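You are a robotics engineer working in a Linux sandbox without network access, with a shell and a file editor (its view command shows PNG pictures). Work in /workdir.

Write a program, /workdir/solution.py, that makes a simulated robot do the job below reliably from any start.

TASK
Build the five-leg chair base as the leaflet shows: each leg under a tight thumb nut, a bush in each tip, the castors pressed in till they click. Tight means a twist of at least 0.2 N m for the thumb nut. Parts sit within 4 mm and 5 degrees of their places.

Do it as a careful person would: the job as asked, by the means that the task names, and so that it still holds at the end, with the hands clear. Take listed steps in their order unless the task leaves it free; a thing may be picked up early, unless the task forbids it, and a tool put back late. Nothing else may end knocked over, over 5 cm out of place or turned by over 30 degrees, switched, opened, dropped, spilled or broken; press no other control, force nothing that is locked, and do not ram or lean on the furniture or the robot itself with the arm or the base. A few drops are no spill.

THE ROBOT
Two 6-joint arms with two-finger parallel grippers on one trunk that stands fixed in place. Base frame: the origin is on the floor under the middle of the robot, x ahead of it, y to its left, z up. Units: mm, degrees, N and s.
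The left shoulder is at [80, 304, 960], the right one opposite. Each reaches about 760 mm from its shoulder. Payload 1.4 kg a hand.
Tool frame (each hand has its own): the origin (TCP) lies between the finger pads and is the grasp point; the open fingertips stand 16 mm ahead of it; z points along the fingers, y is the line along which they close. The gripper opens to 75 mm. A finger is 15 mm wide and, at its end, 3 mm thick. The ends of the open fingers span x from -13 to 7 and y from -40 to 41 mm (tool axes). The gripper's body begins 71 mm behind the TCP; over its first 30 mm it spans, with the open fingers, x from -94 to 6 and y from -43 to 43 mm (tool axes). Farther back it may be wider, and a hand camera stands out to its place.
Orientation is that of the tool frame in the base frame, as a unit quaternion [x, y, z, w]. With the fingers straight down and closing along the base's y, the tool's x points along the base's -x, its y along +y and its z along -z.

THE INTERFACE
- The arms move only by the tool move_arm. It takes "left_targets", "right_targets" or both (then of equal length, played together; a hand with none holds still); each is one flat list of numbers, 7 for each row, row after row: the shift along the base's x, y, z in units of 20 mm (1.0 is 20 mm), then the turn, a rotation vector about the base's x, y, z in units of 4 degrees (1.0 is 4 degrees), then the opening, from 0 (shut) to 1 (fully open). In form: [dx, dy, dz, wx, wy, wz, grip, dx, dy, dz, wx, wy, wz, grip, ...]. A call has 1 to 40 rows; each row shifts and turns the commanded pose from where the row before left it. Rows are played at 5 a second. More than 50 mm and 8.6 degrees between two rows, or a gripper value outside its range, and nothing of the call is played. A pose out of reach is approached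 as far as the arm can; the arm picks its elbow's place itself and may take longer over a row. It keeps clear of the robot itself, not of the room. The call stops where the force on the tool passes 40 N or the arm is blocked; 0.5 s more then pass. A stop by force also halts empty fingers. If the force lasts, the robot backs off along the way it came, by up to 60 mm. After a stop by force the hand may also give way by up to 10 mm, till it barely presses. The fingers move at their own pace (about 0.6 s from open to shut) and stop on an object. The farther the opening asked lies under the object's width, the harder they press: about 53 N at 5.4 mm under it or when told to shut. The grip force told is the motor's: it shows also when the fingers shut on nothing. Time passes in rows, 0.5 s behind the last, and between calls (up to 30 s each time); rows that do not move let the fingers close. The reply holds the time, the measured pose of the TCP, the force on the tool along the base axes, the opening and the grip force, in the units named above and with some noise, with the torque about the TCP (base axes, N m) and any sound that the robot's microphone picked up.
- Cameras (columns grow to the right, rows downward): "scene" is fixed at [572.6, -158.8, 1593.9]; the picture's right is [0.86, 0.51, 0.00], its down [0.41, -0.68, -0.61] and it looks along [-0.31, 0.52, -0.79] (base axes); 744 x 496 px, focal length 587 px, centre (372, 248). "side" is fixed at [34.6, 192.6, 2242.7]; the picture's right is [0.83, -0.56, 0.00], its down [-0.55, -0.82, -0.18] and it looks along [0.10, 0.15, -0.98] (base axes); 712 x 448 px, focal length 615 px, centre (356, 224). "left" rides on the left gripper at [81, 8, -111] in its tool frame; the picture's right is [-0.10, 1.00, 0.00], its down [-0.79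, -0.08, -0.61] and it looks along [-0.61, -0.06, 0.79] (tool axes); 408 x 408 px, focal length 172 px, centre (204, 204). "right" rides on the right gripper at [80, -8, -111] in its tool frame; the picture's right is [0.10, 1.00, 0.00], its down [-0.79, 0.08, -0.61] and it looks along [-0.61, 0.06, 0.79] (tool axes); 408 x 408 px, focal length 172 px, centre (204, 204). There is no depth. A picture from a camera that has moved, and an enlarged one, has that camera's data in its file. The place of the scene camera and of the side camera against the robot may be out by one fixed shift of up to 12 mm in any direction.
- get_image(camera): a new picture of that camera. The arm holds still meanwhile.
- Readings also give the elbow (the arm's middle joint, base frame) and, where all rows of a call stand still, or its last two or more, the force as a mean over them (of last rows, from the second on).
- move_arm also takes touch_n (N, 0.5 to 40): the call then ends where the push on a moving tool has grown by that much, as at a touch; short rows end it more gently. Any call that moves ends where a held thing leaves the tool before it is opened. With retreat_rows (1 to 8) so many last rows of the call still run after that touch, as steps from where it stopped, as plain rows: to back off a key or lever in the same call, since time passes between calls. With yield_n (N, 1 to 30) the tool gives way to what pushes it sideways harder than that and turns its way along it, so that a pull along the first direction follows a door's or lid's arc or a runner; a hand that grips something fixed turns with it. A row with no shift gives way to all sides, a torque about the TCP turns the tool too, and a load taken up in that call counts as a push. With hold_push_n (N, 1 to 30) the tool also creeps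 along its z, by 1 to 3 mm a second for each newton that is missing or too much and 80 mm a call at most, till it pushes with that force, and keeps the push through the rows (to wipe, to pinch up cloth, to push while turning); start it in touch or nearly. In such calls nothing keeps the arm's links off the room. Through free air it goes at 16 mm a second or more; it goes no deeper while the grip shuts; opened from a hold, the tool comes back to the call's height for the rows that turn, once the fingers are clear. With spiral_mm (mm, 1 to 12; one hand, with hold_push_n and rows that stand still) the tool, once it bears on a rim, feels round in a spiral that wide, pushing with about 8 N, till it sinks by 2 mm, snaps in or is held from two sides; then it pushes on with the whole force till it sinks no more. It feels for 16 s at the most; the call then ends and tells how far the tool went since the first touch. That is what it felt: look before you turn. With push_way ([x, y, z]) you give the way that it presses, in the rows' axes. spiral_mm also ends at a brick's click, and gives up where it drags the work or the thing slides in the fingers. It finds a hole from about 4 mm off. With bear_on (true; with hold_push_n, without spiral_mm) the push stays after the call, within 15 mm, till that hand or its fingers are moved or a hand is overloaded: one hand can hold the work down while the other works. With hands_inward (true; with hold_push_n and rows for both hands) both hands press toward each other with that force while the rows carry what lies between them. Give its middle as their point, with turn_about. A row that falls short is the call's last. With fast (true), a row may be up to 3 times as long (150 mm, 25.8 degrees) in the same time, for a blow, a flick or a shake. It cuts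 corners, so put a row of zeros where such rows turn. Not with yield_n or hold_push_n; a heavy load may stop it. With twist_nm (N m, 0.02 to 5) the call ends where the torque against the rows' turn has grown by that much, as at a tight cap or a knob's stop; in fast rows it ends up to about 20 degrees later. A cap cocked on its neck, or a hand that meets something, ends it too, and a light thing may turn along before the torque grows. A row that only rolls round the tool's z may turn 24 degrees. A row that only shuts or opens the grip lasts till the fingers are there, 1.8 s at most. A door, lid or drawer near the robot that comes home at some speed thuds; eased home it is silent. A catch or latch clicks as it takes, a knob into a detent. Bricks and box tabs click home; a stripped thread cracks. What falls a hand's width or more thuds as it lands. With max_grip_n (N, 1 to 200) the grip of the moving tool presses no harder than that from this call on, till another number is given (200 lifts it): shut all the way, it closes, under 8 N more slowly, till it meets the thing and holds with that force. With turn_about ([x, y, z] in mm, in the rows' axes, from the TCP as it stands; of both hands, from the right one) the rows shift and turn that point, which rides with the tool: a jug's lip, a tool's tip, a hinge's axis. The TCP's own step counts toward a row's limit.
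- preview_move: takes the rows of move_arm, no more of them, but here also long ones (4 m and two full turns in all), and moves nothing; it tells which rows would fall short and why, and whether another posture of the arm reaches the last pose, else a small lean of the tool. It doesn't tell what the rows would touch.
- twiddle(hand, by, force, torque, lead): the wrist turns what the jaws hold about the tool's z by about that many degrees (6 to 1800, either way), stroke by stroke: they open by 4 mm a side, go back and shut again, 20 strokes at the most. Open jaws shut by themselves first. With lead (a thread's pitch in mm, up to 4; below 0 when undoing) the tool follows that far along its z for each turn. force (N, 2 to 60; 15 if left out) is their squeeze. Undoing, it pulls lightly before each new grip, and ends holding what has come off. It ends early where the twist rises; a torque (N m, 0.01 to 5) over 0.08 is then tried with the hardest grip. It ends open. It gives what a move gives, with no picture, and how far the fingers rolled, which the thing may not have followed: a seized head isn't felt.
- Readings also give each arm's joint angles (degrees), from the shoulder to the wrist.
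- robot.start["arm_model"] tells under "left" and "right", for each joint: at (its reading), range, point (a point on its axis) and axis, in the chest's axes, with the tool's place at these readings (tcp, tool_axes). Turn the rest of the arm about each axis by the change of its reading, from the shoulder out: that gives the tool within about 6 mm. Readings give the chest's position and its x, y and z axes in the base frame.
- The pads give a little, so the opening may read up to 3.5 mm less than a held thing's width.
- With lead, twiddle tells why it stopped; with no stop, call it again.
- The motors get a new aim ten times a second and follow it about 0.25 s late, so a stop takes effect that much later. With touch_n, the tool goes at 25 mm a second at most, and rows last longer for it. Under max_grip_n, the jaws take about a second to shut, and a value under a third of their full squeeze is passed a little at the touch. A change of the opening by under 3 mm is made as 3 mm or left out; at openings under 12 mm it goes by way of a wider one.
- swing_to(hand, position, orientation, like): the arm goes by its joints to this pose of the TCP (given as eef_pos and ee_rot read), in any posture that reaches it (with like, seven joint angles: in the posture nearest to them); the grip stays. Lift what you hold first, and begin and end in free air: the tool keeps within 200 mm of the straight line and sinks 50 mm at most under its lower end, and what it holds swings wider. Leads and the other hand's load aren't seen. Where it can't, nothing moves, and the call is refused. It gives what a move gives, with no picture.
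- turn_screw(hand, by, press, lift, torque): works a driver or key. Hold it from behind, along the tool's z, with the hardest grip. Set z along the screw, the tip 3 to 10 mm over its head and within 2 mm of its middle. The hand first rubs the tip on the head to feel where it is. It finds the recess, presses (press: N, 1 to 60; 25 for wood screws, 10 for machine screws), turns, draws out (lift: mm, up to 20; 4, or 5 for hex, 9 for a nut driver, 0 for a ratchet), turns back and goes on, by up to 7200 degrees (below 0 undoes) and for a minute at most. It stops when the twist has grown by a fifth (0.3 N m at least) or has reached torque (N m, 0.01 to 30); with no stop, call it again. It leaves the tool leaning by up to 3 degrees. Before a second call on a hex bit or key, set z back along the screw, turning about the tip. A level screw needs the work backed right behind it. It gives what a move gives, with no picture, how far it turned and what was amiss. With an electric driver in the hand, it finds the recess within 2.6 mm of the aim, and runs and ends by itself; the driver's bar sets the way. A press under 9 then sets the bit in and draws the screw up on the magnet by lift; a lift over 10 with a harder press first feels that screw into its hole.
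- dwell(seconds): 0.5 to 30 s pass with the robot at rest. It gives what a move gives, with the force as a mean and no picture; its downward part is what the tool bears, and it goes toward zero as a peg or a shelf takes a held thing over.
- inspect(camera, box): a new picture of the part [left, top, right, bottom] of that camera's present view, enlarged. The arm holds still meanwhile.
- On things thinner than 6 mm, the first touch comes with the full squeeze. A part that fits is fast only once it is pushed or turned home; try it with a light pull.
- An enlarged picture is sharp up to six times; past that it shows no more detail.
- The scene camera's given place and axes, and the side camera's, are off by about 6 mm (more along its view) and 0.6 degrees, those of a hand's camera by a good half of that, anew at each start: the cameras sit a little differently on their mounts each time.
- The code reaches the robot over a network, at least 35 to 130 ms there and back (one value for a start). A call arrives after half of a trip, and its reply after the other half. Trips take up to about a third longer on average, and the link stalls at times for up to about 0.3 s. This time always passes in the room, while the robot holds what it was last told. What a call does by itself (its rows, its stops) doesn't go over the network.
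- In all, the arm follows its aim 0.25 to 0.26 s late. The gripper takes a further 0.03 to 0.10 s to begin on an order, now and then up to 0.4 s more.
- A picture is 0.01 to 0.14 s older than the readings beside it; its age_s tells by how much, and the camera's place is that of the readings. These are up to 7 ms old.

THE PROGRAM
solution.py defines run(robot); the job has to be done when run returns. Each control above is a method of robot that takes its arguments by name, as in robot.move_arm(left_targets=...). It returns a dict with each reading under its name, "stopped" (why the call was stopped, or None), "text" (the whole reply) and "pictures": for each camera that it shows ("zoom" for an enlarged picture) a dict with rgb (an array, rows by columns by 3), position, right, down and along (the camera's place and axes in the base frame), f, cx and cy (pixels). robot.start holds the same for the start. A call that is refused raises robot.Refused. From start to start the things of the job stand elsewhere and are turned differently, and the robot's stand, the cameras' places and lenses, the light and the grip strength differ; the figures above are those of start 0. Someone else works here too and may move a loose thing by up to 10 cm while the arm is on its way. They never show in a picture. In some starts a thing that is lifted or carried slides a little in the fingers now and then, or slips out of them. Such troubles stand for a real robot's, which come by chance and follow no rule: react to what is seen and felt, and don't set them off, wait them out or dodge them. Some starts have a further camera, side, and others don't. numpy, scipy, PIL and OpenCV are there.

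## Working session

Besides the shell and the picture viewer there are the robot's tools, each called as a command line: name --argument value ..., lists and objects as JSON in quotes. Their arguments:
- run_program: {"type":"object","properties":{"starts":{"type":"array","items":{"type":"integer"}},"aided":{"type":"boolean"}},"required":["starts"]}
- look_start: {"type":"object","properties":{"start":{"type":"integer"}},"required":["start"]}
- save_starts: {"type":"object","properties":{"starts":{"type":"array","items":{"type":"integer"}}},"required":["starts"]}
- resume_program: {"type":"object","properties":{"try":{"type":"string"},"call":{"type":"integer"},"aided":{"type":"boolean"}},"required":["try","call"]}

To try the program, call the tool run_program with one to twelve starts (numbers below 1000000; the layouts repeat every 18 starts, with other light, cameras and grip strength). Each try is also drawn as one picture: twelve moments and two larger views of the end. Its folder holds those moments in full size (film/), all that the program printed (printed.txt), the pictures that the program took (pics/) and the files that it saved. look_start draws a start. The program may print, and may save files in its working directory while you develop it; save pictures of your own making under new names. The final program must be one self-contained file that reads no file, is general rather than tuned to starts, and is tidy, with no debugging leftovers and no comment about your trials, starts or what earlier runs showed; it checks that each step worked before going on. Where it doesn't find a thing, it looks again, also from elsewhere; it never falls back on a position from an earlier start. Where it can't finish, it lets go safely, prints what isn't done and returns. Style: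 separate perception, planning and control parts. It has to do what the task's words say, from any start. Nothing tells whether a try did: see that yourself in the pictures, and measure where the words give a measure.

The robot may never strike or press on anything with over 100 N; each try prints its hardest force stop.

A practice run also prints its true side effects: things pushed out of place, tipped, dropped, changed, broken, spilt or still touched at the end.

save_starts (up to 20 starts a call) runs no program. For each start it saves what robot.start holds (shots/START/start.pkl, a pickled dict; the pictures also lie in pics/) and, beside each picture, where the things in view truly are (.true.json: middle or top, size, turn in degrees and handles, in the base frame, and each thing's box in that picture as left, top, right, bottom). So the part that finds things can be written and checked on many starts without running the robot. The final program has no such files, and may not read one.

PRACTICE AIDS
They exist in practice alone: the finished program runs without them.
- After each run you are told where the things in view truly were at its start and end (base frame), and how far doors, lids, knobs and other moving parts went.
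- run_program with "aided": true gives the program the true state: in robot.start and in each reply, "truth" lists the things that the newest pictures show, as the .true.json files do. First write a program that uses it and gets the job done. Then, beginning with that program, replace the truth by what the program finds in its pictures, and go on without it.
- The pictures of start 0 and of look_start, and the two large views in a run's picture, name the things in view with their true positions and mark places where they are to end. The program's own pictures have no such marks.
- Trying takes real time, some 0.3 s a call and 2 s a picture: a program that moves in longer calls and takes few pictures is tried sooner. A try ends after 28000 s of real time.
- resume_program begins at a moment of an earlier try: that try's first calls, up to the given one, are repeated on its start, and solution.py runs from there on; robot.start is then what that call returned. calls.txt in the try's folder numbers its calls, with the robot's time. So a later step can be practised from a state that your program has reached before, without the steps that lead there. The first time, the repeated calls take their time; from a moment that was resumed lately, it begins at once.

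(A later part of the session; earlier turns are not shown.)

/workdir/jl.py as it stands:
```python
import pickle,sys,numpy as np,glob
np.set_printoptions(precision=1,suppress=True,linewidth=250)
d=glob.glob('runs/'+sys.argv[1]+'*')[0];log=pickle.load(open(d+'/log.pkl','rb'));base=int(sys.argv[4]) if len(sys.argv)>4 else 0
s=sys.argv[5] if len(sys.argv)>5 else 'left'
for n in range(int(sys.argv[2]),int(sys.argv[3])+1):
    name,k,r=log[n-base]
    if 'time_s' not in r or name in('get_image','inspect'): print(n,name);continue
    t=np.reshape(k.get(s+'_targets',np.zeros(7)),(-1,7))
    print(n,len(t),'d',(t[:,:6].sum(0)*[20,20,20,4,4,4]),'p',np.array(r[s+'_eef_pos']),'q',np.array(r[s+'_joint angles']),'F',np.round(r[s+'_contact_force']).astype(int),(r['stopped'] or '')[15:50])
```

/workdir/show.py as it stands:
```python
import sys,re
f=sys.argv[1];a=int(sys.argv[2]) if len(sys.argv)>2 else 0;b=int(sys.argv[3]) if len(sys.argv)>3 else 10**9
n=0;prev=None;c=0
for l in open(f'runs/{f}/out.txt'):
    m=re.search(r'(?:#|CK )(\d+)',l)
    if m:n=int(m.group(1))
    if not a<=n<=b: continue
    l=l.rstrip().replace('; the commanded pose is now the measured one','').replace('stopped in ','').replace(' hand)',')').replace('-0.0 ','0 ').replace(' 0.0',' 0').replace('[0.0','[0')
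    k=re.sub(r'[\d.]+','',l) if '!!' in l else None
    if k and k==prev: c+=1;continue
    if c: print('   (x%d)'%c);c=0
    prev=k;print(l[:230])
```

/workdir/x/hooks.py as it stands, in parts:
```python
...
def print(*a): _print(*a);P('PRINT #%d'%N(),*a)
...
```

```bash
cd /workdir; python show.py 033_start2 | cut -c1-220 | sed -n 91,135p; python jl.py 033_start2 344 420 | cut -c1-200 | head -80
```

```text
  peck #407 h11.6 [-0.1 -1.4 0 0 -0.1] Fz6
  peck #420 h11.6 [-0.7 -2.4 -0.3 0.1 -0.1] Fz4
  peck #433 h11.6 [-0.6 -2.4 -0.4 0.1 -0.1] Fz3
  held #439 0.92 [0.1 0.2 0.6 0.1 1.5 -0.0]
  held #447 0.90 [0.1 0 0.1 0.2 0.9 -0.0]
  held #460 0.88 [0.2 0 0 0 0.9 -0.0]
  held #473 0.92 [-0.2 0 0.3 -0.1 0.5 0]
PRINT #473 trouble: the nut has slid in the fingers
  held #478 0.88 [0.3 0.3 0.1 0.1 0.9 -0.0]
  dest None [317. 139. 750.] t6 l t15 J5-1 J6-1 el129
  held #481 0.86 [0.2 -0.1 -0.1 0.2 1.8 -0.0]
  !! move_arm #482 row 10 (left): the force on the tool passed its limit at 44 N (the readings are from after the stop) []
PRINT #483 trouble: the left arm was row 10 (left): the force on the tool passed its limit at 44 N (the readings are from after the stop)
  held #488 0.78 [-0.2 -0.3 -0.9 0 -2.9 0]
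  dest None [317. 138. 750.] t6 l t15 J5-1 J6-1 el129
  held #491 0.86 [0.2 -0.2 -0.5 0.1 1.3 -0.0]
  !! move_arm #492 row 10 (left): the force on the tool passed its limit at 44 N (the readings are from after the stop) []
PRINT #493 trouble: the left arm was row 10 (left): the force on the tool passed its limit at 44 N (the readings are from after the stop)
  held #498 0.82 [-0.3 0.1 -0.6 0.2 -4.0 -0.0]
  dest None [330. 569. 750.] t7 l t0 J5-1 J6+80 el109
  !! move_arm #499 row 23 (left): the held thing left the tool ['heard: thud']
  !! swing_to #500 None ['heard: thud']
PRINT #500 trouble: the nut slipped out of the fingers
survey #513 1 missing [0, 0, -1, 0] weak ['castor [ 262 -333  761] t142 66/0.54', 'bush [295 653 757] t82 29/0.55']
CK 513 t784 cpu101
MOVE Pick nut [341 -21 756] t0 77/0.93 c0 l t0 J5-2 J6-98 el85 op44
  recheck #516 True [0.1 0.3 0 0 0 0] cam[1.4 1.8 -0.7 0.3 -0.1 0] nut 0.85[0.2 0.3 0 0]
  lower #525 [0.5 1.0 -0.2 0.2 0.2 0.1]
  held #529 0.92 [1.9 0 -0.1 -0.3 0.6 0.1]
  take True w25.5/25.6 [1.1 0 0.2 -0.3 0.8 0.1]
  dest 0 [507. 197. 794.] t0 l t1 J5-1 J6+92 el75
  held #533 0.95 [0.7 0 -0.1 -0.1 3.1 0]
  held #536 0.84 [0.4 0 -0.6 0 0.4 -0.0]
  held #543 0.94 [0 0 -0.3 0 -0.2 0]
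  peck #546 h2.5 [-3.4 0.1 0.4 -0.3 -0.2] Fz1
  strokes 08 06 06 04 06 06 05 03 06 07 08 04 08 06 05
  tighten 00/26
PRINT #610 trouble: the fingers missed the nut on its stud
survey #622 1 missing [0, 0, -1, 0] weak ['castor [ 262 -333  761] t142 66/0.54', 'bush [295 653 757] t82 29/0.55']
PRINT #625 trouble: the nut is not on its stud
survey #637 1 missing [0, 1, -1, 0] weak ['castor [ 262 -333  761] t142 66/0.54', 'bush [295 653 757] t82 29/0.55']
CK 637 t1090 cpu106
MOVE Pick nut [500  -6 756] t0 75/0.90 c9 l t0 J5-2 J6-113 el28 op44
  recheck #640 True [0.5 0.3 0 0 0 0] cam[0.7 1.4 0.3 0.2 0 -0.1] nut 0.92[0.5 0.4 0 0]
  lower #647 [-0.9 1.0 -1.1 0.1 1.1 0.2]
344 inspect
345 40 d [ 53.2 132.8  38.    2.3   5.4 223.1] p [462.4  79.9 844.2] q [23.1 45.2  0.  72.8 61.3 89.9 92.5] F [-1  0 -3] 
346 6 d [38.5 96.5  0.   0.  -0.  12.9] p [500.6 178.4 844. ] q [ 9.9 45.   0.  73.1 61.4 90.  92.4] F [-3  0 -3] 
347 get_image
348 inspect
349 8 d [  3.1  -8.1 -14.4   3.9  -4.9  -0.5] p [505.3 171.1 830.3] q [12.3 43.9  0.  77.8 54.6 94.5 94.3] F [11 -2 -1] 
350 get_image
351 inspect
352 3 d [-1.   0.3 -8.2 -0.2  1.5 -0.2] p [505.4 171.4 829.8] q [12.3 43.9  0.  77.8 54.4 94.4 94.3] F [ 3  0 -1] 
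353 3 d [ 0.1  0.3 -0.5 -0.1 -0.   0. ] p [505.4 171.5 830. ] q [12.3 43.9  0.  77.8 54.4 94.4 94.3] F [ 3  0 -1] 
354 3 d [ 0.   0.1  0.2  0.  -0.   0. ] p [506.  172.2 829.8] q [12.2 43.9  0.  77.8 54.4 94.4 94.3] F [ 3 -1  0] 
355 3 d [ 0.6  0.7 -0.2 -0.  -0.   0.1] p [506.  172.2 829.8] q [12.2 43.9  0.  77.8 54.4 94.4 94.3] F [ 0  0 -2] 
356 3 d [0. 0. 0. 0. 0. 0.] p [506.  172.  829.9] q [12.2 43.9  0.  77.8 54.4 94.4 94.3] F [ 3  0 -1] 
357 3 d [-0.  -0.2  0.1 -0.  -0.  -0. ] p [506.  171.8 829.9] q [12.2 43.9  0.  77.8 54.4 94.4 94.3] F [ 3 -1  0] 
358 3 d [-0.  -0.2  0.  -0.  -0.  -0. ] p [505.8 171.7 830. ] q [12.3 43.9  0.  77.8 54.3 94.5 94.3] F [1 0 0] 
359 get_image
360 inspect
361 3 d [-0.2 -0.1  0.1  0.1 -0.  -0.1] p [506.1 172.5 829.7] q [12.2 43.9  0.  77.8 54.3 94.5 94.3] F [ 0  0 -1] 
362 3 d [ 0.3  0.8 -0.3  0.   0.   0.1] p [506.3 172.8 829.8] q [12.1 43.9  0.  77.8 54.3 94.4 94.3] F [ 3  0 -1] 
363 3 d [ 0.2  0.3  0.1 -0.1 -0.   0.1] p [506.  172.2 829.8] q [12.2 43.9  0.  77.8 54.3 94.5 94.3] F [ 0  1 -1] 
364 3 d [-0.3 -0.6 -0.   0.1  0.  -0.1] p [506.1 172.2 829.8] q [12.2 43.9  0.  77.8 54.3 94.4 94.3] F [ 1  0 -1] 
365 3 d [ 0.1 -0.   0.  -0.1  0.   0. ] p [506.3 172.9 829.8] q [12.1 43.9  0.  77.8 54.3 94.4 94.3] F [-2  1  0] 
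366 3 d [ 0.2  0.7  0.   0.  -0.   0.1] p [506.1 172.4 829.9] q [12.2 43.9  0.  77.8 54.3 94.5 94.3] F [ 0  0 -1] 
367 3 d [-0.2 -0.5  0.1  0.1 -0.  -0.1] p [506.2 172.3 829.9] q [12.1 43.9  0.  77.8 54.3 94.4 94.3] F [0 0 0] 
368 get_image
369 inspect
370 3 d [ 0.1 -0.1  0.  -0.1  0.   0. ] p [506.1 172.1 829.9] q [12.2 43.9  0.  77.8 54.3 94.5 94.3] F [-1  0  0] 
371 3 d [-0.1 -0.2 -0.   0.1 -0.  -0. ] p [506.3 172.6 830. ] q [12.1 43.9  0.  77.8 54.3 94.4 94.3] F [2 1 0] 
372 3 d [ 0.2  0.5  0.1 -0.1  0.   0.1] p [506.2 172.2 830. ] q [12.2 43.9  0.  77.8 54.3 94.5 94.3] F [ 1  0 -1] 
373 3 d [-0.1 -0.4 -0.   0.1 -0.  -0.1] p [506.4 172.8 830.1] q [12.1 43.9  0.  77.8 54.3 94.4 94.3] F [ 2  0 -2] 
374 3 d [ 0.2  0.6  0.1 -0.1  0.   0.1] p [506.3 172.7 830.1] q [12.1 43.9  0.  77.8 54.3 94.5 94.2] F [ 0  0 -2] 
375 3 d [-0.1 -0.1 -0.   0.1 -0.  -0.1] p [506.3 172.6 830.1] q [12.2 43.9  0.  77.8 54.3 94.5 94.2] F [1 0 0] 
376 3 d [-0.  -0.1 -0.   0.  -0.  -0. ] p [506.3 172.6 830. ] q [12.2 43.9  0.  77.8 54.3 94.6 94.2] F [2 0 0] 
377 3 d [ 0.   0.  -0.1  0.1 -0.  -0. ] p [506.3 172.5 830. ] q [12.2 43.9  0.  77.8 54.3 94.6 94.2] F [0 1 0] 
378 3 d [-0.  -0.1 -0.   0.  -0.  -0. ] p [506.3 172.5 830. ] q [12.2 43.9  0.  77.8 54.3 94.7 94.2] F [1 1 0] 
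379 3 d [ 0.   0.  -0.   0.1 -0.  -0. ] p [506.2 172.2 830. ] q [12.3 43.9  0.  77.8 54.3 94.7 94.2] F [ 0  0 -1] 
380 3 d [-0.1 -0.3  0.   0.  -0.  -0.1] p [506.3 172.4 830.1] q [12.2 43.9  0.  77.8 54.3 94.7 94.2] F [-1  1 -1] 
381 3 d [ 0.1  0.2  0.1 -0.  -0.   0. ] p [506.2 172.1 830.1] q [12.3 43.9  0.  77.8 54.3 94.7 94.2] F [2 0 0] 
382 3 d [-0.1 -0.3  0.   0.  -0.  -0. ] p [506.5 172.6 830.2] q [12.2 43.9  0.  77.8 54.3 94.7 94.2] F [1 0 0] 
383 3 d [ 0.3  0.5  0.1 -0.  -0.   0.1] p [506.4 172.5 830.2] q [12.2 43.8  0.  77.8 54.3 94.7 94.2] F [ 0 -1 -1] 
384 4 d [ -6.5   1.3 -21.1   0.6   2.7  -0. ] p [504.7 171.9 825. ] q [12.3 44.5  0.  77.9 54.2 94.5 94.3] F [-7  2  3] 
385 3 d [ 2.6  1.  13.9 -0.5 -2.6  0.1] p [505.2 172.6 826.1] q [12.2 44.2  0.  78.2 53.9 94.5 94.3] F [11 -3  3] 
386 4 d [ 6.6 -3.2 18.3 -0.6 -1.6  0. ] p [505.2 172.  826.9] q [12.2 44.1  0.  78.2 53.9 94.4 94.3] F [ 3  0 -5] 
387 4 d [ 0.7 -0.7  3.8 -0.2 -0.4 -0.1] p [505.3 172.  827.2] q [12.2 44.1  0.  78.2 54.  94.4 94.3] F [ 6 -1 -6] 
388 5 d [ 0.8 -0.2  3.5 -0.1 -0.4  0. ] p [505.4 172.3 827.4] q [12.2 44.1  0.  78.2 54.  94.4 94.3] F [ 8 -2 -7] 
389 6 d [ 0.8  0.1  3.3 -0.1 -0.4  0. ] p [505.3 171.6 827.6] q [12.3 44.   0.  78.2 54.  94.5 94.3] F [10 -2 -7] 
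390 3 d [ -6.3   0.6 -24.2   0.7   3.   -0.1] p [505.3 172.5 826.1] q [12.2 44.2  0.  78.3 53.8 94.4 94.3] F [ 2  1 -2] 
391 3 d [ 0.   0.9 -1.5 -0.1  0.1  0.1] p [505.3 172.4 826. ] q [12.2 44.2  0.  78.3 53.8 94.4 94.3] F [2 0 0] 
392 3 d [-0.  -0.1 -0.1 -0.   0.  -0. ] p [505.4 173.  825.9] q [12.1 44.2  0.  78.3 53.8 94.3 94.3] F [2 1 0] 
393 3 d [ 0.1  0.6 -0.1 -0.1  0.   0.1] p [505.3 173.4 826.1] q [12.  44.2  0.  78.3 53.8 94.3 94.3] F [3 1 1] 
394 3 d [-0.1  0.4  0.2 -0.   0.   0.1] p [505.1 173.  826.1] q [12.  44.2  0.  78.3 53.8 94.2 94.3] F [0 0 0] 
395 3 d [-0.2 -0.4  0.  -0.1  0.  -0. ] p [505.  172.1 826.3] q [12.1 44.2  0.  78.3 53.8 94.2 94.3] F [ 1 -1 -1] 
396 3 d [-0.1 -0.9  0.2 -0.  -0.  -0.1] p [505.1 172.2 826.3] q [12.1 44.2  0.  78.3 53.8 94.2 94.3] F [3 0 0] 
397 3 d [ -5.1   1.2 -17.1   0.5   2.1   0. ] p [504.8 171.9 825. ] q [12.1 44.3  0.  78.4 53.7 94.1 94.3] F [-2  2  4] 
398 3 d [-0.   3.9  3.4  0.9 -1.3 -0.1] p [505.1 172.4 825.4] q [12.1 44.2  0.  78.4 53.7 94.2 94.3] F [ 8 -2  6] 
399 3 d [ 9.2 -5.6 27.6 -1.7 -2.7  0.1] p [505.2 172.1 827.1] q [12.1 44.   0.  78.3 53.8 94.1 94.3] F [11 -1 -2] 
400 4 d [ 0.8 -0.4  4.7 -0.2 -0.5 -0. ] p [506.3 171.8 831.5] q [12.1 43.5  0.  78.3 53.9 94.  94.3] F [ 4  0 -3] 
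401 3 d [ -3.6   0.7 -13.3   0.3   1.8   0. ] p [509.3 172.5 831. ] q [12.1 43.5  0.  78.3 53.1 94.6 94.3] F [ 2 -1 -1] 
402 3 d [ 3.   0.7 -0.5  0.4 -0.8  0. ] p [509.3 172.4 830.9] q [12.2 43.5  0.  78.3 53.1 95.  94.3] F [ 0  0 -1] 
403 3 d [-0.  -0.1 -0.1  0.4 -0.1 -0.1] p [508.6 170.9 831. ] q [12.4 43.5  0.  78.3 53.2 94.7 94.3] F [ 1  0 -1] 
404 3 d [-0.7 -1.5  0.1 -0.2  0.1 -0.1] p [507.7 170.8 831.2] q [12.4 43.5  0.  78.3 53.4 94.7 94.3] F [ 2 -1  0] 
405 3 d [-0.9 -0.1  0.2  0.   0.2 -0. ] p [505.6 171.3 830.7] q [12.4 43.5  0.  78.3 53.9 94.6 94.3] F [ 0  0 -1] 
406 4 d [ -8.6   1.9 -22.1   0.6   3.3   0. ] p [504.5 171.8 825.2] q [12.4 44.2  0.  78.4 53.7 94.7 94.3] F [-4  1  3] 
407 3 d [ 1.1  5.3  3.9 -0.2 -1.2  0.5] p [505.3 173.3 825.6] q [12.1 44.   0.  78.6 53.5 94.6 94.3] F [10 -2  6] 
408 3 d [ 9.  -5.5 27.1 -0.8 -3.  -0.2] p [505.3 172.4 827.1] q [12.2 43.9  0.  78.5 53.6 94.5 94.3] F [ 3 -1 -4] 
409 4 d [ 0.7 -1.1  4.8 -0.2 -0.5 -0.1] p [505.2 172.  827.4] q [12.2 43.9  0.  78.5 53.6 94.5 94.3] F [ 6 -2 -5] 
410 5 d [ 0.6 -0.6  3.4 -0.1 -0.4 -0. ] p [505.2 172.  827.7] q [12.2 43.8  0.  78.5 53.6 94.5 94.3] F [ 8 -2 -7] 
411 5 d [ 0.6 -0.1  3.1 -0.1 -0.4 -0. ] p [505.3 172.1 828. ] q [12.2 43.8  0.  78.5 53.6 94.5 94.3] F [10 -3 -7] 
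412 3 d [ -5.9   1.4 -23.5   0.6   2.9   0. ] p [505.  172.6 826.4] q [12.2 43.9  0.  78.6 53.5 94.5 94.3] F [ 2  0 -1] 
413 3 d [-0.3  0.5 -1.6  0.   0.1  0. ] p [504.9 172.5 826.4] q [12.2 43.9  0.  78.6 53.5 94.5 94.3] F [ 2  0 -2] 
414 3 d [-0.1 -0.1 -0.  -0.   0.  -0. ] p [505.  172.8 826.3] q [12.1 44.   0.  78.6 53.5 94.4 94.3] F [ 1  0 -1] 
415 3 d [ 0.1  0.3 -0.1 -0.1  0.   0.1] p [504.8 172.2 826.3] q [12.2 43.9  0.  78.6 53.5 94.5 94.3] F [2 0 0] 
416 3 d [-0.2 -0.6  0.   0.1 -0.  -0.1] p [504.8 172.5 826.3] q [12.2 44.   0.  78.6 53.5 94.4 94.3] F [2 0 0] 
417 3 d [ 0.   0.3 -0.  -0.1  0.   0. ] p [504.8 172.4 826.3] q [12.2 44.   0.  78.6 53.5 94.4 94.3] F [2 0 1] 
418 3 d [-0.  -0.1  0.  -0.  -0.  -0. ] p [504.8 171.9 826.1] q [12.2 44.   0.  78.6 53.5 94.3 94.3] F [ 1  0 -1] 
419 3 d [ -5.2   0.6 -17.1   0.3   2.2  -0. ] p [504.3 171.3 825.3] q [12.3 44.1  0.  78.7 53.4 94.3 94.3] F [-2  1  3] 
420 3 d [ 0.2  4.2  3.6  0.8 -1.2  0. ] p [504.8 172.6 825.6] q [12.2 44.   0.  78.7 53.4 94.4 94.3] F [ 5 -1  4] 
```

```bash
cd /workdir; cat m/40_parts.py
```

```text
# =============================================================================
# Perception: finding and telling apart the loose parts
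# =============================================================================

ORDER = ("leg", "nut", "bush", "castor")
ROUND = ("nut", "bush")
MIDDLES = {"leg": np.array([0, 0, 11.0]), "nut": np.array([0, 0, 10.5]), "bush": np.array([0, 0, 18.9]),
           "castor": CASTOR_AXLE}
SIZES = {"leg": 90.0, "nut": 15.0, "bush": 20.0, "castor": 50.0}       # of a ball round the middle
# The ways in which a part can lie, as a turn and the height of its middle; the handiest comes first.
RESTS = {kind: np.array([shift(z=height) @ turn @ shift(*-MIDDLES[kind]) for turn, height in ways])
         for kind, ways in {
             "leg": [(turn_x(0), 11), (turn_x(90), 13.2), (turn_x(180), 11), (turn_x(270), 13.2)],
             "nut": [(turn_x(0), 10.5), (turn_y(90), 12.8), (turn_x(180), 5.1)],
             "bush": [(turn_x(0), 18.9), (turn_y(77.6), 12.3), (turn_x(180), 2.6)],
             "castor": [(turn_y(51), 25), (turn_y(-85), 25), (turn_x(90), 24.3), (turn_x(-90), 24.3)]}.items()}


def middle(part):
    return transform(part.pose, MIDDLES[part.kind])


def best_views(views, place):
    """Up to four views, each of another camera, that show the surroundings of a place best."""
    ring = place + transform(turn_z(np.arange(0, 360, 30.0))[:, None], [[15, 0, 0], [35, 0, 15]]).reshape(-1, 3)
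    rated = [(view.shows(view.project(ring)).mean(), view) for view in views]
    chosen = {}
    for share, view in sorted(rated, key=lambda entry: -entry[0] ** 3 * entry[1].scale(place)):
        if share > 0.6 and len(chosen) < 4:
            chosen.setdefault(view.camera, view)
    return list(chosen.values())


def rate_poses(views, shape, poses, offsets, tolerance):
    """How well a shape's edges agree with the views, for each pose shifted by each offset."""
    scores = np.zeros((len(poses), len(offsets)))
    place = transform(poses, shape.points[::16]).mean((0, 1))
    every = 1 + (len(poses) > 20)
    for view in views:
        if not view.shows(view.project(place)):
            continue
        eyes = transform(inverse(poses), view.camera.position)
        points, tangents = shape.edges(eyes)
        owners, edges = np.indices(points.shape[:2])[:, :, ::every].reshape(2, -1)
        points = points[owners, edges]
        shown = ~blocked(points + CHAMFER_DEPTH * unit(eyes[owners] - points), eyes[owners], shape.solids)
        owners, points, tangents = owners[shown], points[shown], tangents[edges[shown]]
        pixels, _, normals = edge_normals(view, transform(poses[owners], points[:, None])[:, 0],
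                                          (poses[owners, :3, :3] @ tangents[..., None])[..., 0])
        responses = view.responses(int(np.clip(round(tolerance * view.scale(place)), 3, 15)))
        rows, columns = responses.shape[1:]
        layers = np.round(heading(normals) / 22.5).astype(int) % 8
        cells = layers * rows * columns + np.floor(pixels).astype(int) @ [1, columns]
        steps = np.round(view.project(place + offsets) - view.project(place)).astype(int) @ [1, columns]
        values = responses.take(cells[:, None] + steps, mode="clip") - np.float32(0.15)
        values[~view.shows(pixels)] = 0
        scores += every * np.add.reduceat(values, np.searchsorted(owners, np.arange(len(poses))))
    return scores


def stands(kind, pose):
    """Whether a round part has its axis upright, so that its heading does not matter."""
    return kind in ROUND and abs(pose[2, 2]) > 0.99


def spun(kind, rest, step):
    return turn_z(np.arange(0, 1 if stands(kind, rest) else 360, step)) @ rest


def fit_part(views, kind, pose, freedom, screens):
    """A part fitted from a first guess, with its support; its merit is what it explains less what it lacks."""
    part = Body(kind, pose)
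    reach = np.clip(3 * max(view.scale(part.position) for view in views), 4, 10)
    fit = Fit(views, [part], {part: freedom}, (reach, 0.7 * reach, 0.5 * reach, 2, 2), screens)
    above_clutter = rate_poses(views, part.shape, part.pose[None], np.zeros((1, 3)), 3.0)[0, 0]
    part.merit, part.support = (fit.hits[part] - 0.4 * fit.seen[part] + above_clutter) / len(views), fit.support()
    return part


def ways_to_lie(kind):
    """Stacks of poses in which a thing may lie round a spot on the floor; a leg has one end there."""
    if kind == "wheels":
        return [shift(z=25 + 10 * np.sin(np.radians(2 * lean))) @ turn_z(np.arange(0, span, step)) @ turn_x(lean)
                for lean, span, step in ((0, 180, 15), (15, 360, 15), (35, 360, 20), (72, 360, 45), (90, 1, 1))]
    ends, step = ((-69, 69), 5) if kind == "leg" else ((0,), 15)
    return [np.concatenate([spun(kind, shift(end) @ rest, step) for end in ends]) for rest in RESTS[kind]]


def guesses(views, kind, place, reach, floor):
    """The best pose, with its rating, for each way in which a thing can lie on the floor round this place."""
    step = max(reach / 7, 1.5)
    x, y = grid(*[np.arange(-reach, reach + 0.1, step)] * 2)
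    spots = place + np.c_[x, y, 0 * x]
    margins = (2, 22) if kind == "wheels" else (2,)
    offsets = np.unique(np.concatenate([np.c_[x, y, floor.top(spots, m) - place[2]] for m in margins]), axis=0)
    found = []
    for poses in ways_to_lie(kind):
        scores = rate_poses(views, SHAPES[kind], shift(*place) @ poses, offsets, max(3.0, step))
        pose, offset = np.unravel_index(scores.argmax(), scores.shape)
        found.append((scores.max() / len(views), shift(*place + offsets[offset]) @ poses[pose]))
    return sorted(found, key=lambda guess: -guess[0])


def most_telling(parts):
    return max(parts, key=lambda part: part.merit, default=None)


def castor_on(views, wheels, screens):
    """The castor that has its wheels at this pose, by a search for its stem all round the axle."""
    spin, flip = grid(np.arange(0, 360, 6.0), np.array([0, 180]))
    poses = wheels @ turn_y(spin) @ turn_z(flip) @ shift(*-CASTOR_AXLE)
    solids = [solid for body in screens for solid in body.solids()]
    buried = inside(transform(poses, [[0, 0, -CASTOR_STEM + 3], [0, 0, -5]]), solids, -3.5).any(1)
    scores = rate_poses(views, SHAPES["castor"], poses, np.zeros((1, 3)), 3.0)[:, 0] - 5 * buried * len(views)
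    return most_telling(fit_part(views, "castor", poses[k], loosely(2, 4), screens) for k in np.argsort(-scores)[:3])


def best_guess(views, kind, poses, screens):
    """Fits guesses as lying just so, and the best of them also as leaning, and returns the best part."""
    if kind == "wheels":
        wheels = most_telling(fit_part(views, kind, pose, loosely(5, 10), screens) for pose in poses)
        wheels = fit_part(views, kind, wheels.pose, loosely(4, 8), screens)
        return castor_on(views, wheels.pose, screens) if wheels.support > 0.4 else wheels
    part = most_telling(fit_part(views, kind, pose, sliding(4, 0 if stands(kind, pose) else 8), screens)
                        for pose in poses)
    if 0.25 < part.support < 0.88:
        leaning = fit_part(views, kind, part.pose, loosely(4, 8), screens)
        if leaning.support > part.support + 0.07 and leaning.merit > 1.1 * part.merit:
            return leaning
    return part


def believable(part, screens):
    """Whether a fitted part shows well enough, and not where another is."""
    others = [solid for body in screens if body.kind in ORDER for solid in body.solids()]
    return (part.kind in ORDER and part.support > (0.6 if part.kind == "leg" else 0.5) and part.merit > 22
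            and inside(part.points(), others, 1).mean() < 0.2)


def identify(views, place, floor, screens, again=True):
    """The part that shows round a place on the floor, or None; a doubtful one is sought again round itself."""
    rated = {thing: guesses(views, thing, place, 32 if thing == "wheels" else 14, floor)
             for thing in ("leg", "nut", "bush", "wheels")}
    enough = max(0.5 * max(found[0][0] for found in rated.values()), 14)
    parts = [best_guess(views, thing, [pose for score, pose in found[:3] if score > 0.75 * found[0][0]], screens)
             for thing, found in rated.items() if found[0][0] > enough]
    best = most_telling(parts)
    if again and best and best.kind in ROUND and 0.4 < best.support < 0.72:
        parts.append(identify(views, np.r_[middle(best)[:2], place[2]], floor, screens, False))
    return most_telling(part for part in parts if part and believable(part, screens))


def refit(views, part, screens):
    """A known part fitted anew, as it lay or, if that tells clearly more, with a castor's stem elsewhere."""
    if part.kind != "castor":
        found = best_guess(views, part.kind, [part.pose], screens)
        if found.support > 0.75:
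            return found
        x, y = grid(*[np.arange(-14, 14.1, 2.0)] * 2)
        poses = about_upright(middle(part), np.arange(-9, 10, 3.0)) @ part.pose
        scores = rate_poses(views, part.shape, poses, np.c_[x, y, 0 * x], 2.5)
        pose, offset = np.unravel_index(scores.argmax(), scores.shape)
        return most_telling([found, best_guess(views, part.kind, [shift(x[offset], y[offset]) @ poses[pose]], screens)])
    castor = fit_part(views, "castor", part.pose, np.diag([4, 4, 1, 3, 3, 6]), screens)
    other = castor_on(views, castor.pose @ shift(*CASTOR_AXLE), screens)
    return other if other.merit > castor.merit + 12 else castor


def held_part(views, kind, tool, holds, screens):
    """The part in the fingers, from guesses at its pose in the tool frame; if they fit badly, from a search."""
    def fitted(hold, spreads):
        pose = tool @ hold
        for some in (views[:1], views[1:] if kind != "leg" else views)[:len(views)]:
            part = fit_part(some, kind, pose, hinged(pinch, pose[:3, 3], spreads), screens)
            pose = part.pose
        return part

    pinch = tool @ shift(z=10)
    part = most_telling(fitted(hold, [1.5, 1, 1, 0.5, 1.5, 0.5]) for hold in holds)
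    if part.support < 0.7:
        x, z = grid(*[np.arange(-12, 12.1, 2.0)] * 2)
        offsets = np.c_[x, 0 * x, z] @ tool[:3, :3].T
        spins = np.arange(-180, 180, 6.0) if kind != "leg" else np.arange(-30, 31, 2.0)
        poses = pinch @ turn_y(spins) @ inverse(pinch) @ tool @ holds[0]
        scores = rate_poses(views[-1:], SHAPES[kind], poses, offsets, 2.5) - abs(spins[:, None]) / 30
        pose, offset = np.unravel_index(scores.argmax(), scores.shape)
        other = fitted(inverse(tool) @ shift(*offsets[offset]) @ poses[pose], [3, 1.5, 3, 3, 5, 3])
        return other if other.merit > part.merit + 10 else part
    return part


def racked_castor(views, hole, screens):
    """The castor that stands in the rack's hole at this place, or None."""
    poses = shift(*hole - UP) @ turn_z(np.arange(0, 360, 6.0)) @ turn_y(2)
    scores = rate_poses(views, SHAPES["castor"], poses, np.zeros((1, 3)), 3.0)
    part = fit_part(views, "castor", poses[scores.argmax()], np.diag([0.3, 0.3, 0.1, 1, 1, 6]), screens)
    return part if believable(part, screens) and part.support > 0.55 and length(part.position - hole) < 4 else None


def pegged_bush(views, peg, screens):
    """The bush that stands on the peg at this place, or None."""
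    part = fit_part(views, "bush", shift(*peg), sliding(2, 0), screens)
    return part if believable(part, screens) and part.support > 0.6 and length(part.position - peg) < 3 else None


def solid_corners(solid):
    pose, half, is_round = solid
    angles = np.radians(np.arange(15, 360, 30) if is_round else np.arange(45, 360, 90))
    ring = np.c_[np.cos(angles), np.sin(angles)] * (1.03 if is_round else np.sqrt(2))
    return transform(pose, np.array([(x, y, z) for x, y in ring for z in (-1, 1)]) * half)


def stir(views, places, solids):
    """How much the views show at each place of edges that run all ways and are not those of the solids."""
    total, count = np.zeros(len(places)), np.zeros(len(places))
    for view in views:
        if view.shows(view.project(places)).mean() < 0.02:
            continue
        covered = view.hidden.copy()
        for solid in solids:
            view.cover(covered, solid_corners(solid), 3)
        across, down = view.slopes()
        products = [(a * b).sum(2) for a, b in ((across, across), (across, down), (down, down))]
        power = products[0] + products[2] + 1e-9
        weight = np.clip((np.sqrt(power) - 0.02) / 0.04, 0, 1) * (covered == 0) / power
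        xx, xy, yy = (cv2.GaussianBlur(product * weight, (0, 0), 8 * view.scale(places.mean(0)))
                      for product in products)
        pixels = view.project(places)
        clear = view.shows(pixels) & (view.sample(covered, pixels[None])[0] == 0)
        total += clear * np.sqrt(np.maximum(view.sample((xx + yy) / 2 - np.hypot((xx - yy) / 2, xy), pixels[None])[0], 0))
        count += clear
    return total / (count + 0.3)


def find_parts(views, scene, centre, half, thorough=False):
    """Finds anew the loose parts in a square round the centre; if thorough, also faint ones and those on the hub."""
    square = inverse(shift(*centre) @ turn_z(heading(scene.board.pose[:3, 0])))
    for part in [part for part in scene.loose if abs(transform(square, middle(part))[:2]).max() < half]:
        near = best_views(views, middle(part))
        if near:
            scene.loose.remove(part)
            part = refit(near, part, scene.bodies())
            if believable(part, scene.bodies()) and part.support > 0.62:
                scene.loose.append(part)
    for homes, finder in ((RACK_HOLES, racked_castor), (PEGS, pegged_bush)):
        for home in transform(scene.board.pose, homes):
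            near = abs(transform(square, home)[:2]).max() < half + 20 and best_views(views, home)
            part = near and finder(near, home, scene.bodies())
            scene.loose += [part] if part else []
    x, y = grid(*[np.arange(-half - 12, half + 12.1, 3.0)] * 2)
    places = transform(inverse(square), np.c_[x, y, 0 * x])
    floor = Relief(scene.level - BOARD_THICKNESS).plus([scene.board] + scene.assembly() * thorough)
    places[:, 2] = floor.top(places)
    on_board = transform(inverse(scene.board.pose), places)
    untried, signs = (on_board[:, 0] > -BOARD_HALF[0] - 45) & (on_board[:, 1] < BOARD_HALF[1] + 12), None
    for _ in range(30):
        if signs is None:
            known = [scene.mount, scene.leaflet, *scene.loose] + scene.assembly() * (not thorough)
            solids = scene.board.solids()[1:] + [solid for body in known for solid in body.solids()]
            signs = stir(views, places + 14 * UP, solids)
        best = (signs * untried).argmax()
        if signs[best] * untried[best] < (0.15 if thorough else 0.27):
            return
        untried &= length(places - places[best]) > 20
        near = best_views(views, places[best])
        part = near and identify(near, places[best], floor, scene.bodies())
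        if part:
            scene.loose.append(part)
            signs = None
```

```bash
cd /workdir; ls runs/033_start9/pics | wc -l; ls runs/033_start9/pics | tail -4; ls runs/033_start9 | tr '\n' ' ' | cut -c1-1500; echo; cat dev.py; cat mont.py; df -h /workdir | tail -1; for r in 0 2 4 9 16 17; do echo == $r; grep -h "^  sink" runs/033_start$r/out.txt | awk '{print $3}' | tr '\n' ' ' | cut -c1-300; echo; done
```

```text
664
998_right.json
998_right.png
999_zoom.json
999_zoom.png
calls.txt ck_108.pkl ck_123.pkl ck_126.pkl ck_192.pkl ck_246.pkl ck_278.pkl ck_329.pkl ck_419.pkl ck_522.pkl ck_633.pkl ck_657.pkl ck_710.pkl ck_714.pkl ck_737.pkl ck_758.pkl ck_761.pkl ck_788.pkl ck_792.pkl ck_795.pkl ck_798.pkl ck_801.pkl ck_804.pkl ck_850.pkl ck_854.pkl ck_858.pkl ck_862.pkl ck_866.pkl ck_870.pkl ck_874.pkl ck_895.pkl ck_898.pkl ck_902.pkl ck_906.pkl ck_910.pkl ck_913.pkl ck_916.pkl ck_920.pkl ck_924.pkl ck_928.pkl ck_932.pkl ck_936.pkl film film.png log.pkl o0060_obs.jpg o0063_obs.jpg o0066_obs.jpg o0069_obs.jpg o0073_obs.jpg o0076_obs.jpg o0079_obs.jpg o0082_obs.jpg o0086_obs.jpg o0089_obs.jpg o0092_obs.jpg o0095_obs.jpg o0098_obs.jpg o0101_obs.jpg o0104_obs.jpg o0107_obs.jpg o0111_obs.jpg o0123_obs.jpg o0126_obs.jpg o0129_obs.jpg o0137_held.jpg o0140_held.jpg o0143_held.jpg o0149_held.jpg o0154_held.jpg o0171_held.jpg o0174_held.jpg o0183_obs.jpg o0188_obs.jpg o0191_obs.jpg o0195_obs.jpg o0203_held.jpg o0206_held.jpg o0209_held.jpg o0214_held.jpg o0226_held.jpg o0229_held.jpg o0237_obs.jpg o0242_obs.jpg o0245_obs.jpg o0249_obs.jpg o0256_held.jpg o0259_held.jpg o0262_held.jpg o0267_held.jpg o0278_obs.jpg o0281_obs.jpg o0288_held.jpg o0291_held.jpg o0294_held.jpg o0306_held.jpg o0314_held.jpg o0329_obs.jpg o0332_obs.jpg o0339_held.jpg o0342_held.jpg o0345_held.jpg o0349_held.jpg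 o0419_obs.jpg o0422_obs.jpg o0429_held.jpg o0432_held.jpg o0435_held.jpg o0441_held.jpg o0447_held.jpg o0522_obs.jpg o0525_obs.jpg o0533_held.jpg o0536_held.jpg o0539_held.jpg o05

import glob,pickle,numpy as np,cv2,os,json,sys
from PIL import Image
_src=''.join(open(f).read() for f in sorted(glob.glob('/workdir/m/*.py')))+'\n'+open('/workdir/devrun.py').read()
_f='/workdir/v/_all.py';open(_f,'w').write(_src)
exec(compile(_src,_f,'exec'))
P=print
def save(ims,name='a',gamma=1,cols=99):
    rows=[side_by_side(ims[k:k+cols]) for k in range(0,len(ims),cols)];w=max(r.shape[1] for r in rows)
    im=np.vstack([np.pad(r,((0,0),(0,w-r.shape[1]),(0,0))) for r in rows])
    Image.fromarray((255*(im/255.)**gamma).astype(np.uint8)).save(f'/workdir/v/{name}.png')
def rundir(start,run='*'): return sorted(glob.glob(f'/workdir/runs/{run}_start{start}'))[-1]
def loadlog(run): return pickle.load(open(run+'/log.pkl','rb'))
def rd(f): return np.array(Image.open(f).convert('RGB'))
def truth_of(s):
    T={}
    for f in glob.glob(f'/workdir/shots/{s%18}/pics/*.true.json')+glob.glob(f'/workdir/shots/{s%18+18}/pics/*.true.json'):
        for t in json.load(open(f))['things']: T[(t['name'],tuple(t['centre']))]=t
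    return list(T.values())
def start_of(s): return pickle.load(open(f'/workdir/shots/{s}/start.pkl','rb'))
_cams={}
def mkview(d):
    v=View(d,_cams.setdefault(d['pose'].tobytes(),Camera(d['pose'])));v.hidden=d['hidden'];return v
def tiles_of(s):
    W,out=undump(sorted(glob.glob(f'/workdir/runs/*_start{s}/tiles.pkl'))[-1]);W.scene.settle();return W,out
import sys
from PIL import Image
def mont(files,out,cols=3,scale=1):
    I=[Image.open(f).convert('RGB') if isinstance(f,str) else Image.fromarray(f) for f in files]
    I=[i.resize((int(i.width*scale),int(i.height*scale)),Image.LANCZOS) if scale!=1 else i for i in I]
    w=max(i.width for i in I);h=max(i.height for i in I);rows=(len(I)+cols-1)//cols
    W=Image.new('RGB',(w*min(cols,len(I)),h*rows))
    for k,i in enumerate(I): W.paste(i,((k%cols)*w,(k//cols)*h))
    W.save(out)
if __name__=='__main__':
    mont(sys.argv[4:],sys.argv[1],int(sys.argv[2]),float(sys.argv[3]))
/dev/vda        252G  5.0G   77G   7% /
== 0
h8.1 h8.1 h6.9 h-1.1 

== 2
h1.5 h6.3 h8.5 h-0.4 

== 4
h8.7 h9.4 h1.6 h2.8 

== 9
h9.4 h8.2 h0.9 h0.5 h7.5 h6.9 

== 16
h1.5 h4.2 h15.6 

== 17
h8.7 h0.2 h6.4 h9.3 h5.2 h0.1 h5.5 
```

```bash
cd /workdir; cat m/30_vision.py
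```

```text
# =============================================================================
# Perception: fitting models to the edges in pictures
# =============================================================================

class Camera:
    """The pose of a camera (x right, y down, z ahead), shared by its pictures."""

    def __init__(self, pose):
        self.pose = np.array(pose)

    @property
    def position(self):
        return self.pose[:3, 3]


class Lens:
    """What a camera covers when its picture is not enlarged."""

    def __init__(self, picture):
        self.focal, self.centre = picture["f"], np.array([picture["cx"], picture["cy"]])
        self.size = np.array(picture["rgb"].shape[1::-1])

    def box_round(self, point, radius):
        """The part of the picture that holds a ball round this point (camera frame), if any."""
        pixel = self.centre + self.focal * point[:2] / max(point[2], 1e-3)
        if (pixel < 0).any() or (pixel > self.size).any():
            return None
        share = np.clip(2 * radius * self.focal * length(point) / point[2] ** 2 / self.size.min(), 1 / 6, 1)
        corner = np.clip(pixel - share * self.size / 2, 0, (1 - share) * self.size)
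        return np.r_[corner, corner + share * self.size].tolist()


def stated_camera_pose(picture):
    axes = np.array([picture["right"], picture["down"], picture["along"]], float).T
    return make_pose(picture["position"], Rotation.from_matrix(axes).as_matrix())


class View:
    """One picture, with its brightness and warmth (red over blue) on a log scale."""

    def __init__(self, picture, camera):
        self.camera, self.rgb = camera, picture["rgb"]
        self.focal, self.centre = picture["f"], np.array([picture["cx"], picture["cy"]])
        self.size = np.array(self.rgb.shape[1::-1])
        logs = np.log(self.rgb.astype(np.float32) + 20)
        channels = np.dstack([logs.mean(2), 1.2 * (logs[..., 0] - logs[..., 2])])
        self.channels = cv2.GaussianBlur(channels, (0, 0), 0.7)
        self.hidden = np.zeros(self.rgb.shape[:2], np.uint8)

    def local(self, points):
        return (points - self.camera.position) @ self.camera.pose[:3, :3]

    def project(self, points):
        """Pixel places of points; those behind the camera land far outside."""
        local = self.local(points)
        return self.centre + self.focal * local[..., :2] / np.maximum(local[..., 2:], 1e-3)

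    def on_level(self, pixels, height):
        """The points at that height which show at these pixels."""
        flat = (np.asarray(pixels, float) - self.centre) / self.focal
        rays = np.concatenate([flat, np.ones_like(flat[..., :1])], -1) @ self.camera.pose[:3, :3].T
        drop = np.minimum(rays[..., 2:], -1e-3)
        return self.camera.position + rays * (height - self.camera.position[2]) / drop

    def scale(self, point):
        """Pixels to a millimetre at that point."""
        return self.focal / max(self.local(point)[2], 20.0)

    def shows(self, pixels, border=0):
        inside = ((pixels >= border) & (pixels < self.size - border)).all(-1)
        cells = np.where(inside[..., None], pixels, 0).astype(int)
        return inside & (self.hidden[cells[..., 1], cells[..., 0]] == 0)

    def sample(self, image, pixels):
        """Values of an image of this view's size at pixel places (rows of places)."""
        places = np.clip(pixels - 0.5, -1e4, 1e4).astype(np.float32)
        return cv2.remap(image, places[..., 0], places[..., 1], cv2.INTER_LINEAR,
                         borderMode=cv2.BORDER_REPLICATE)

    def cover(self, mask, corners, margin):
        """Marks in a mask the convex hull of these points, widened by margin (mm)."""
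        corners = corners[self.local(corners)[:, 2] > 15]
        if len(corners) >= 3:
            hull = cv2.convexHull(np.clip(self.project(corners), -3e4, 3e4).astype(np.int32))
            cv2.fillConvexPoly(mask, hull, 1)
            cv2.polylines(mask, [hull], True, 1, int(np.clip(2 * margin * self.scale(corners.mean(0)), 1, 200)))

    def hide(self, corners, margin):
        self.cover(self.hidden, corners, margin)

    def slopes(self):
        return [cv2.Sobel(self.channels, cv2.CV_32F, dx, 1 - dx, scale=0.125) for dx in (1, 0)]

    @functools.lru_cache(maxsize=14)
    def responses(self, tolerance):
        """For eight directions, how surely an edge of that direction lies within tolerance (pixels)."""
        slopes = self.slopes()
        across = [length(slopes[0] * np.cos(a) + slopes[1] * np.sin(a)).astype(np.float32)
                  for a in np.radians(22.5 * np.arange(8))]
        disc = cv2.getStructuringElement(cv2.MORPH_ELLIPSE, (tolerance | 1, tolerance | 1))
        layers = []
        for k in range(8):
            strength = np.clip((across[k] - 1.6 * across[k - 4] - 0.01) / 0.035, 0, 1) * (self.hidden == 0)
            strength = cv2.GaussianBlur(cv2.dilate(strength, disc), (0, 0), 0.4 * tolerance)
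            layers.append(strength - 0.7 * cv2.blur(strength, (8 * tolerance + 9,) * 2))
        return np.array(layers)

    def agreement(self, points, tangents, tolerance):
        """How well edge points (any array of them) lie on edges; 0 where they do not show."""
        pixels, _, normals = edge_normals(self, points, tangents)
        shown = self.shows(pixels)
        cells = np.where(shown[..., None], pixels, 0).astype(int)
        directions = np.round(heading(normals) / 22.5).astype(int) % 8
        return self.responses(tolerance)[directions, cells[..., 1], cells[..., 0]] * shown


def crossing(solid, starts, ways):
    """At which multiples of their ways rays enter and leave a solid (enter >= leave: they miss it)."""
    pose, half, is_round = solid
    starts, ways = (starts - pose[:3, 3]) @ pose[:3, :3], ways @ pose[:3, :3]
    ways[abs(ways) < 1e-9] = 1e-9
    ends = np.stack([(-half - starts) / ways, (half - starts) / ways])
    enter, leave = ends.min(0).max(1), ends.max(0).min(1)
    if is_round:
        a, b = (ways[:, :2] ** 2).sum(1), (starts[:, :2] * ways[:, :2]).sum(1)
        root = np.sqrt(np.maximum(b * b - a * ((starts[:, :2] ** 2).sum(1) - half[0] ** 2), 0))
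        enter, leave = np.maximum(enter, (-b - root) / a), np.minimum(leave, (root - b) / a)
    return enter, leave


def inside(points, solids, margin=0.0):
    """Which of the points lie within margin of one of the solids."""
    result = np.zeros(points.shape[:-1], bool)
    for pose, half, is_round in solids:
        local = (points - pose[:3, 3]) @ pose[:3, :3]
        result |= (abs(local) < half + margin).all(-1) & (length(local[..., :2]) * is_round < half[0] + margin)
    return result


def blocked(points, eye, solids):
    """Which of the points lie behind or inside one of the solids, seen from eye."""
    result = np.zeros(len(points), bool)
    rays = eye - points
    sights = unit(rays)
    for pose, half, is_round in solids:
        offsets = pose[:3, 3] - points
        along = np.maximum((offsets * sights).sum(1), 0)
        near = np.flatnonzero(~result & ((offsets ** 2).sum(1) - along ** 2 < half @ half))
        if len(near):
            enter, leave = crossing((pose, half - 0.2, is_round), points[near], rays[near])
            result[near] = (leave > np.maximum(enter, 0)) & (enter < 1)
    return result


CHAMFER_DEPTH = 2.0         # an edge sunk this little under a face still shows


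def visible_edges(view, body, solids):
    """Edge points and tangents of a body, in its own frame, that show in a view."""
    points, tangents = body.shape.edges(transform(inverse(body.pose), view.camera.position))
    placed = transform(body.pose, points)
    keep = np.flatnonzero(view.shows(view.project(placed), 3))
    nearer = placed[keep] + CHAMFER_DEPTH * unit(view.camera.position - placed[keep])
    keep = keep[~blocked(nearer, view.camera.position, solids)]
    return points[keep], tangents[keep]


def edge_normals(view, points, tangents):
    pixels = view.project(points)
    along = unit(view.project(points + 0.1 * tangents) - pixels)
    return pixels, along, np.stack([-along[..., 1], along[..., 0]], -1)


def match_edges(view, points, tangents, reach):
    """For each model point the edge within reach (pixels) across it: place, normal, weight."""
    pixels, along, normals = edge_normals(view, points, tangents)
    steps = np.arange(-reach - 1, reach + 1.1, 0.5)
    lines = pixels[:, None] + steps[:, None] * normals[:, None]
    profiles = sum(view.sample(view.channels, lines + aside * along[:, None]) for aside in (-1.5, 0, 1.5)) / 3
    slopes, steps = length(profiles[:, 2:] - profiles[:, :-2]), steps[2:-2]
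    before, middle, after = slopes[:, :-2], slopes[:, 1:-1], slopes[:, 2:]
    merit = (middle >= before) * (middle >= after) * np.sqrt(middle) * np.exp(-1.4 * (steps / reach) ** 2)
    best = np.arange(len(points)), merit.argmax(1)
    bend = np.minimum(before[best] - 2 * middle[best] + after[best], -1e-9)
    offsets = steps[best[1]] + np.clip(0.25 * (before[best] - after[best]) / bend, -0.5, 0.5)
    weights = np.clip((middle[best] - 0.02) / 0.05, 0, 1) * (merit[best] > 0)
    return pixels + offsets[:, None] * normals, normals, weights


def loosely(shift_mm, turn_deg):
    return np.diag([shift_mm] * 3 + [turn_deg] * 3).astype(float)


def sliding(shift_mm, turn_deg):
    return np.diag([shift_mm, shift_mm, 0, 0, 0, turn_deg]).astype(float)


def hinged(frame, origin, spreads):
    """The freedom of a body with this origin to shift along and turn about the axes of a frame."""
    axes = frame[:3, :3]
    levers = np.radians(np.cross(axes.T, origin - frame[:3, 3])).T
    return np.block([[axes, levers], [np.zeros((3, 3)), axes]]) * spreads


class Fit:
    """Moves cameras and bodies until the bodies' edges lie on those in the views.

    freedom maps each camera or body that may move to a 6 x 6 matrix whose columns
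    are its likely shifts and turns. Bodies under screens only hide others.
    """

    EDGE_NOISE, SHAPE_NOISE = 0.6, 0.3          # pixels and mm

    def __init__(self, views, bodies, freedom, reaches=(8, 6, 4, 3, 2, 2), screens=()):
        self.views, self.bodies = views, bodies
        self.screens = [body for body in screens if body not in bodies]
        self.columns = {thing: slice(6 * k, 6 * k + 6) for k, thing in enumerate(freedom)}
        self.freedom, self.starts = freedom, {thing: thing.pose for thing in freedom}
        self.state = np.zeros(6 * len(freedom))
        self.information = np.eye(len(self.state))
        for number, reach in enumerate(reaches):
            if number % 2 == 0:
                self._choose_edges()
            matches = self._match(reach)
            for _ in range(3 if freedom else 0):
                self._step(matches, reach)
        self._rate(self._match(2.5))

    def _choose_edges(self):
        solids = [solid for body in self.bodies + self.screens for solid in body.solids()]
        edges = [(view, body, *visible_edges(view, body, solids))
                 for view in self.views for body in self.bodies]
        self.edges = [entry for entry in edges if len(entry[2])]

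    def _match(self, reach):
        return [match_edges(view, transform(body.pose, points), tangents @ body.pose[:3, :3].T, reach)
                for view, body, points, tangents in self.edges]

    def _step(self, matches, reach):
        information, pull = np.eye(len(self.state)), self.state.copy()
        for (view, body, points, _), (places, normals, weights) in zip(self.edges, matches):
            placed = transform(body.pose, points)
            local = view.local(placed)
            misses = ((view.project(placed) - places) * normals).sum(1)
            slopes = np.c_[normals, -(normals * local[:, :2]).sum(1) / local[:, 2]]
            slopes = (slopes * view.focal / local[:, 2:]) @ view.camera.pose[:3, :3].T
            rows = np.zeros((len(points), len(self.state)))
            for thing, sign in ((body, 1), (view.camera, -1)):
                if thing in self.freedom:
                    turns = np.radians(np.cross(placed - thing.position, slopes))
                    rows[:, self.columns[thing]] = sign * np.c_[slopes, turns] @ self.freedom[thing]
            noise = np.hypot(self.EDGE_NOISE, self.SHAPE_NOISE * view.focal / local[:, 2])
            weights = weights / (1 + (misses / np.maximum(noise, reach / 4)) ** 2) / noise ** 2
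            information += rows.T @ (rows * weights[:, None])
            pull += rows.T @ (weights * misses)
        self.state -= np.linalg.solve(information, pull)
        self.information = information
        for thing, start in self.starts.items():
            thing.pose = nudge(self.freedom[thing] @ self.state[self.columns[thing]], start[:3, 3]) @ start

    def _rate(self, matches):
        self.seen = {body: 0 for body in self.bodies}
        self.hits = {body: 0.0 for body in self.bodies}
        for (view, body, points, _), (places, _, weights) in zip(self.edges, matches):
            misses = length(view.project(transform(body.pose, points)) - places)
            tolerance = 0.9 + 0.2 * view.scale(body.position)
            self.seen[body] += len(points)
            self.hits[body] += (weights * (misses < tolerance)).sum()

    def support(self, body=None):
        """The share of a body's visible edge points (or of all) that lie on an edge."""
        bodies = self.bodies if body is None else [body]
        return sum(self.hits[b] for b in bodies) / max(sum(self.seen[b] for b in bodies), 1)

    def covariance(self, thing):
        columns, freedom = self.columns[thing], self.freedom[thing]
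        return freedom @ np.linalg.inv(self.information)[columns, columns] @ freedom.T


def grid(*axes):
    """All combinations of the values of the axes, as one array for each axis."""
    return [values.ravel() for values in np.meshgrid(*axes)]


def find_camera(view, bodies, covariance, screens=()):
    """Fits a view's camera to known bodies, after a search over its turn if that is unsure."""
    camera, start = view.camera, view.camera.pose
    reach = min(2.5 * np.sqrt(np.diag(covariance)[3:].max()), 10.5)
    if reach > 1.5:
        solids = [solid for body in [*bodies, *screens] for solid in body.solids()]
        edges = [(body.pose, *visible_edges(view, body, solids)) for body in bodies]
        points = np.concatenate([transform(pose, points) for pose, points, _ in edges])[::2]
        tangents = np.concatenate([tangents @ pose[:3, :3].T for pose, _, tangents in edges])[::2]
        steps = np.arange(-reach, reach + 0.1, 1.3)
        turns = Rotation.from_rotvec(np.transpose(grid(steps, steps, steps)), degrees=True).as_matrix()
        scores = view.agreement((points - camera.position) @ turns + camera.position, tangents @ turns, 4).sum(1)
        starts = [make_pose(camera.position, turns[k] @ start[:3, :3]) for k in np.argsort(-scores)[[0, 3, 9]]]
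        freedom = loosely(12, 2)
    else:
        starts, freedom = [start], 2 * np.linalg.cholesky(covariance)
    results = []
    for camera.pose in starts:
        results.append((Fit([view], bodies, {camera: freedom}, (9, 7, 5, 4, 3, 2, 2), screens), camera.pose))
    fit, camera.pose = max(results, key=lambda result: sum(result[0].hits.values()))
    return fit
```

```bash
cd /workdir; python mont.py v/a.png 2 0.75 runs/033_start2/o0344_held.jpg runs/033_start2/o0348_held.jpg runs/033_start2/o0351_held.jpg runs/033_start9/o0419_obs.jpg; python -c "
from PIL import Image
print(Image.open('/workdir/v/a.png').size)"
```

```text
(1224, 612)
```

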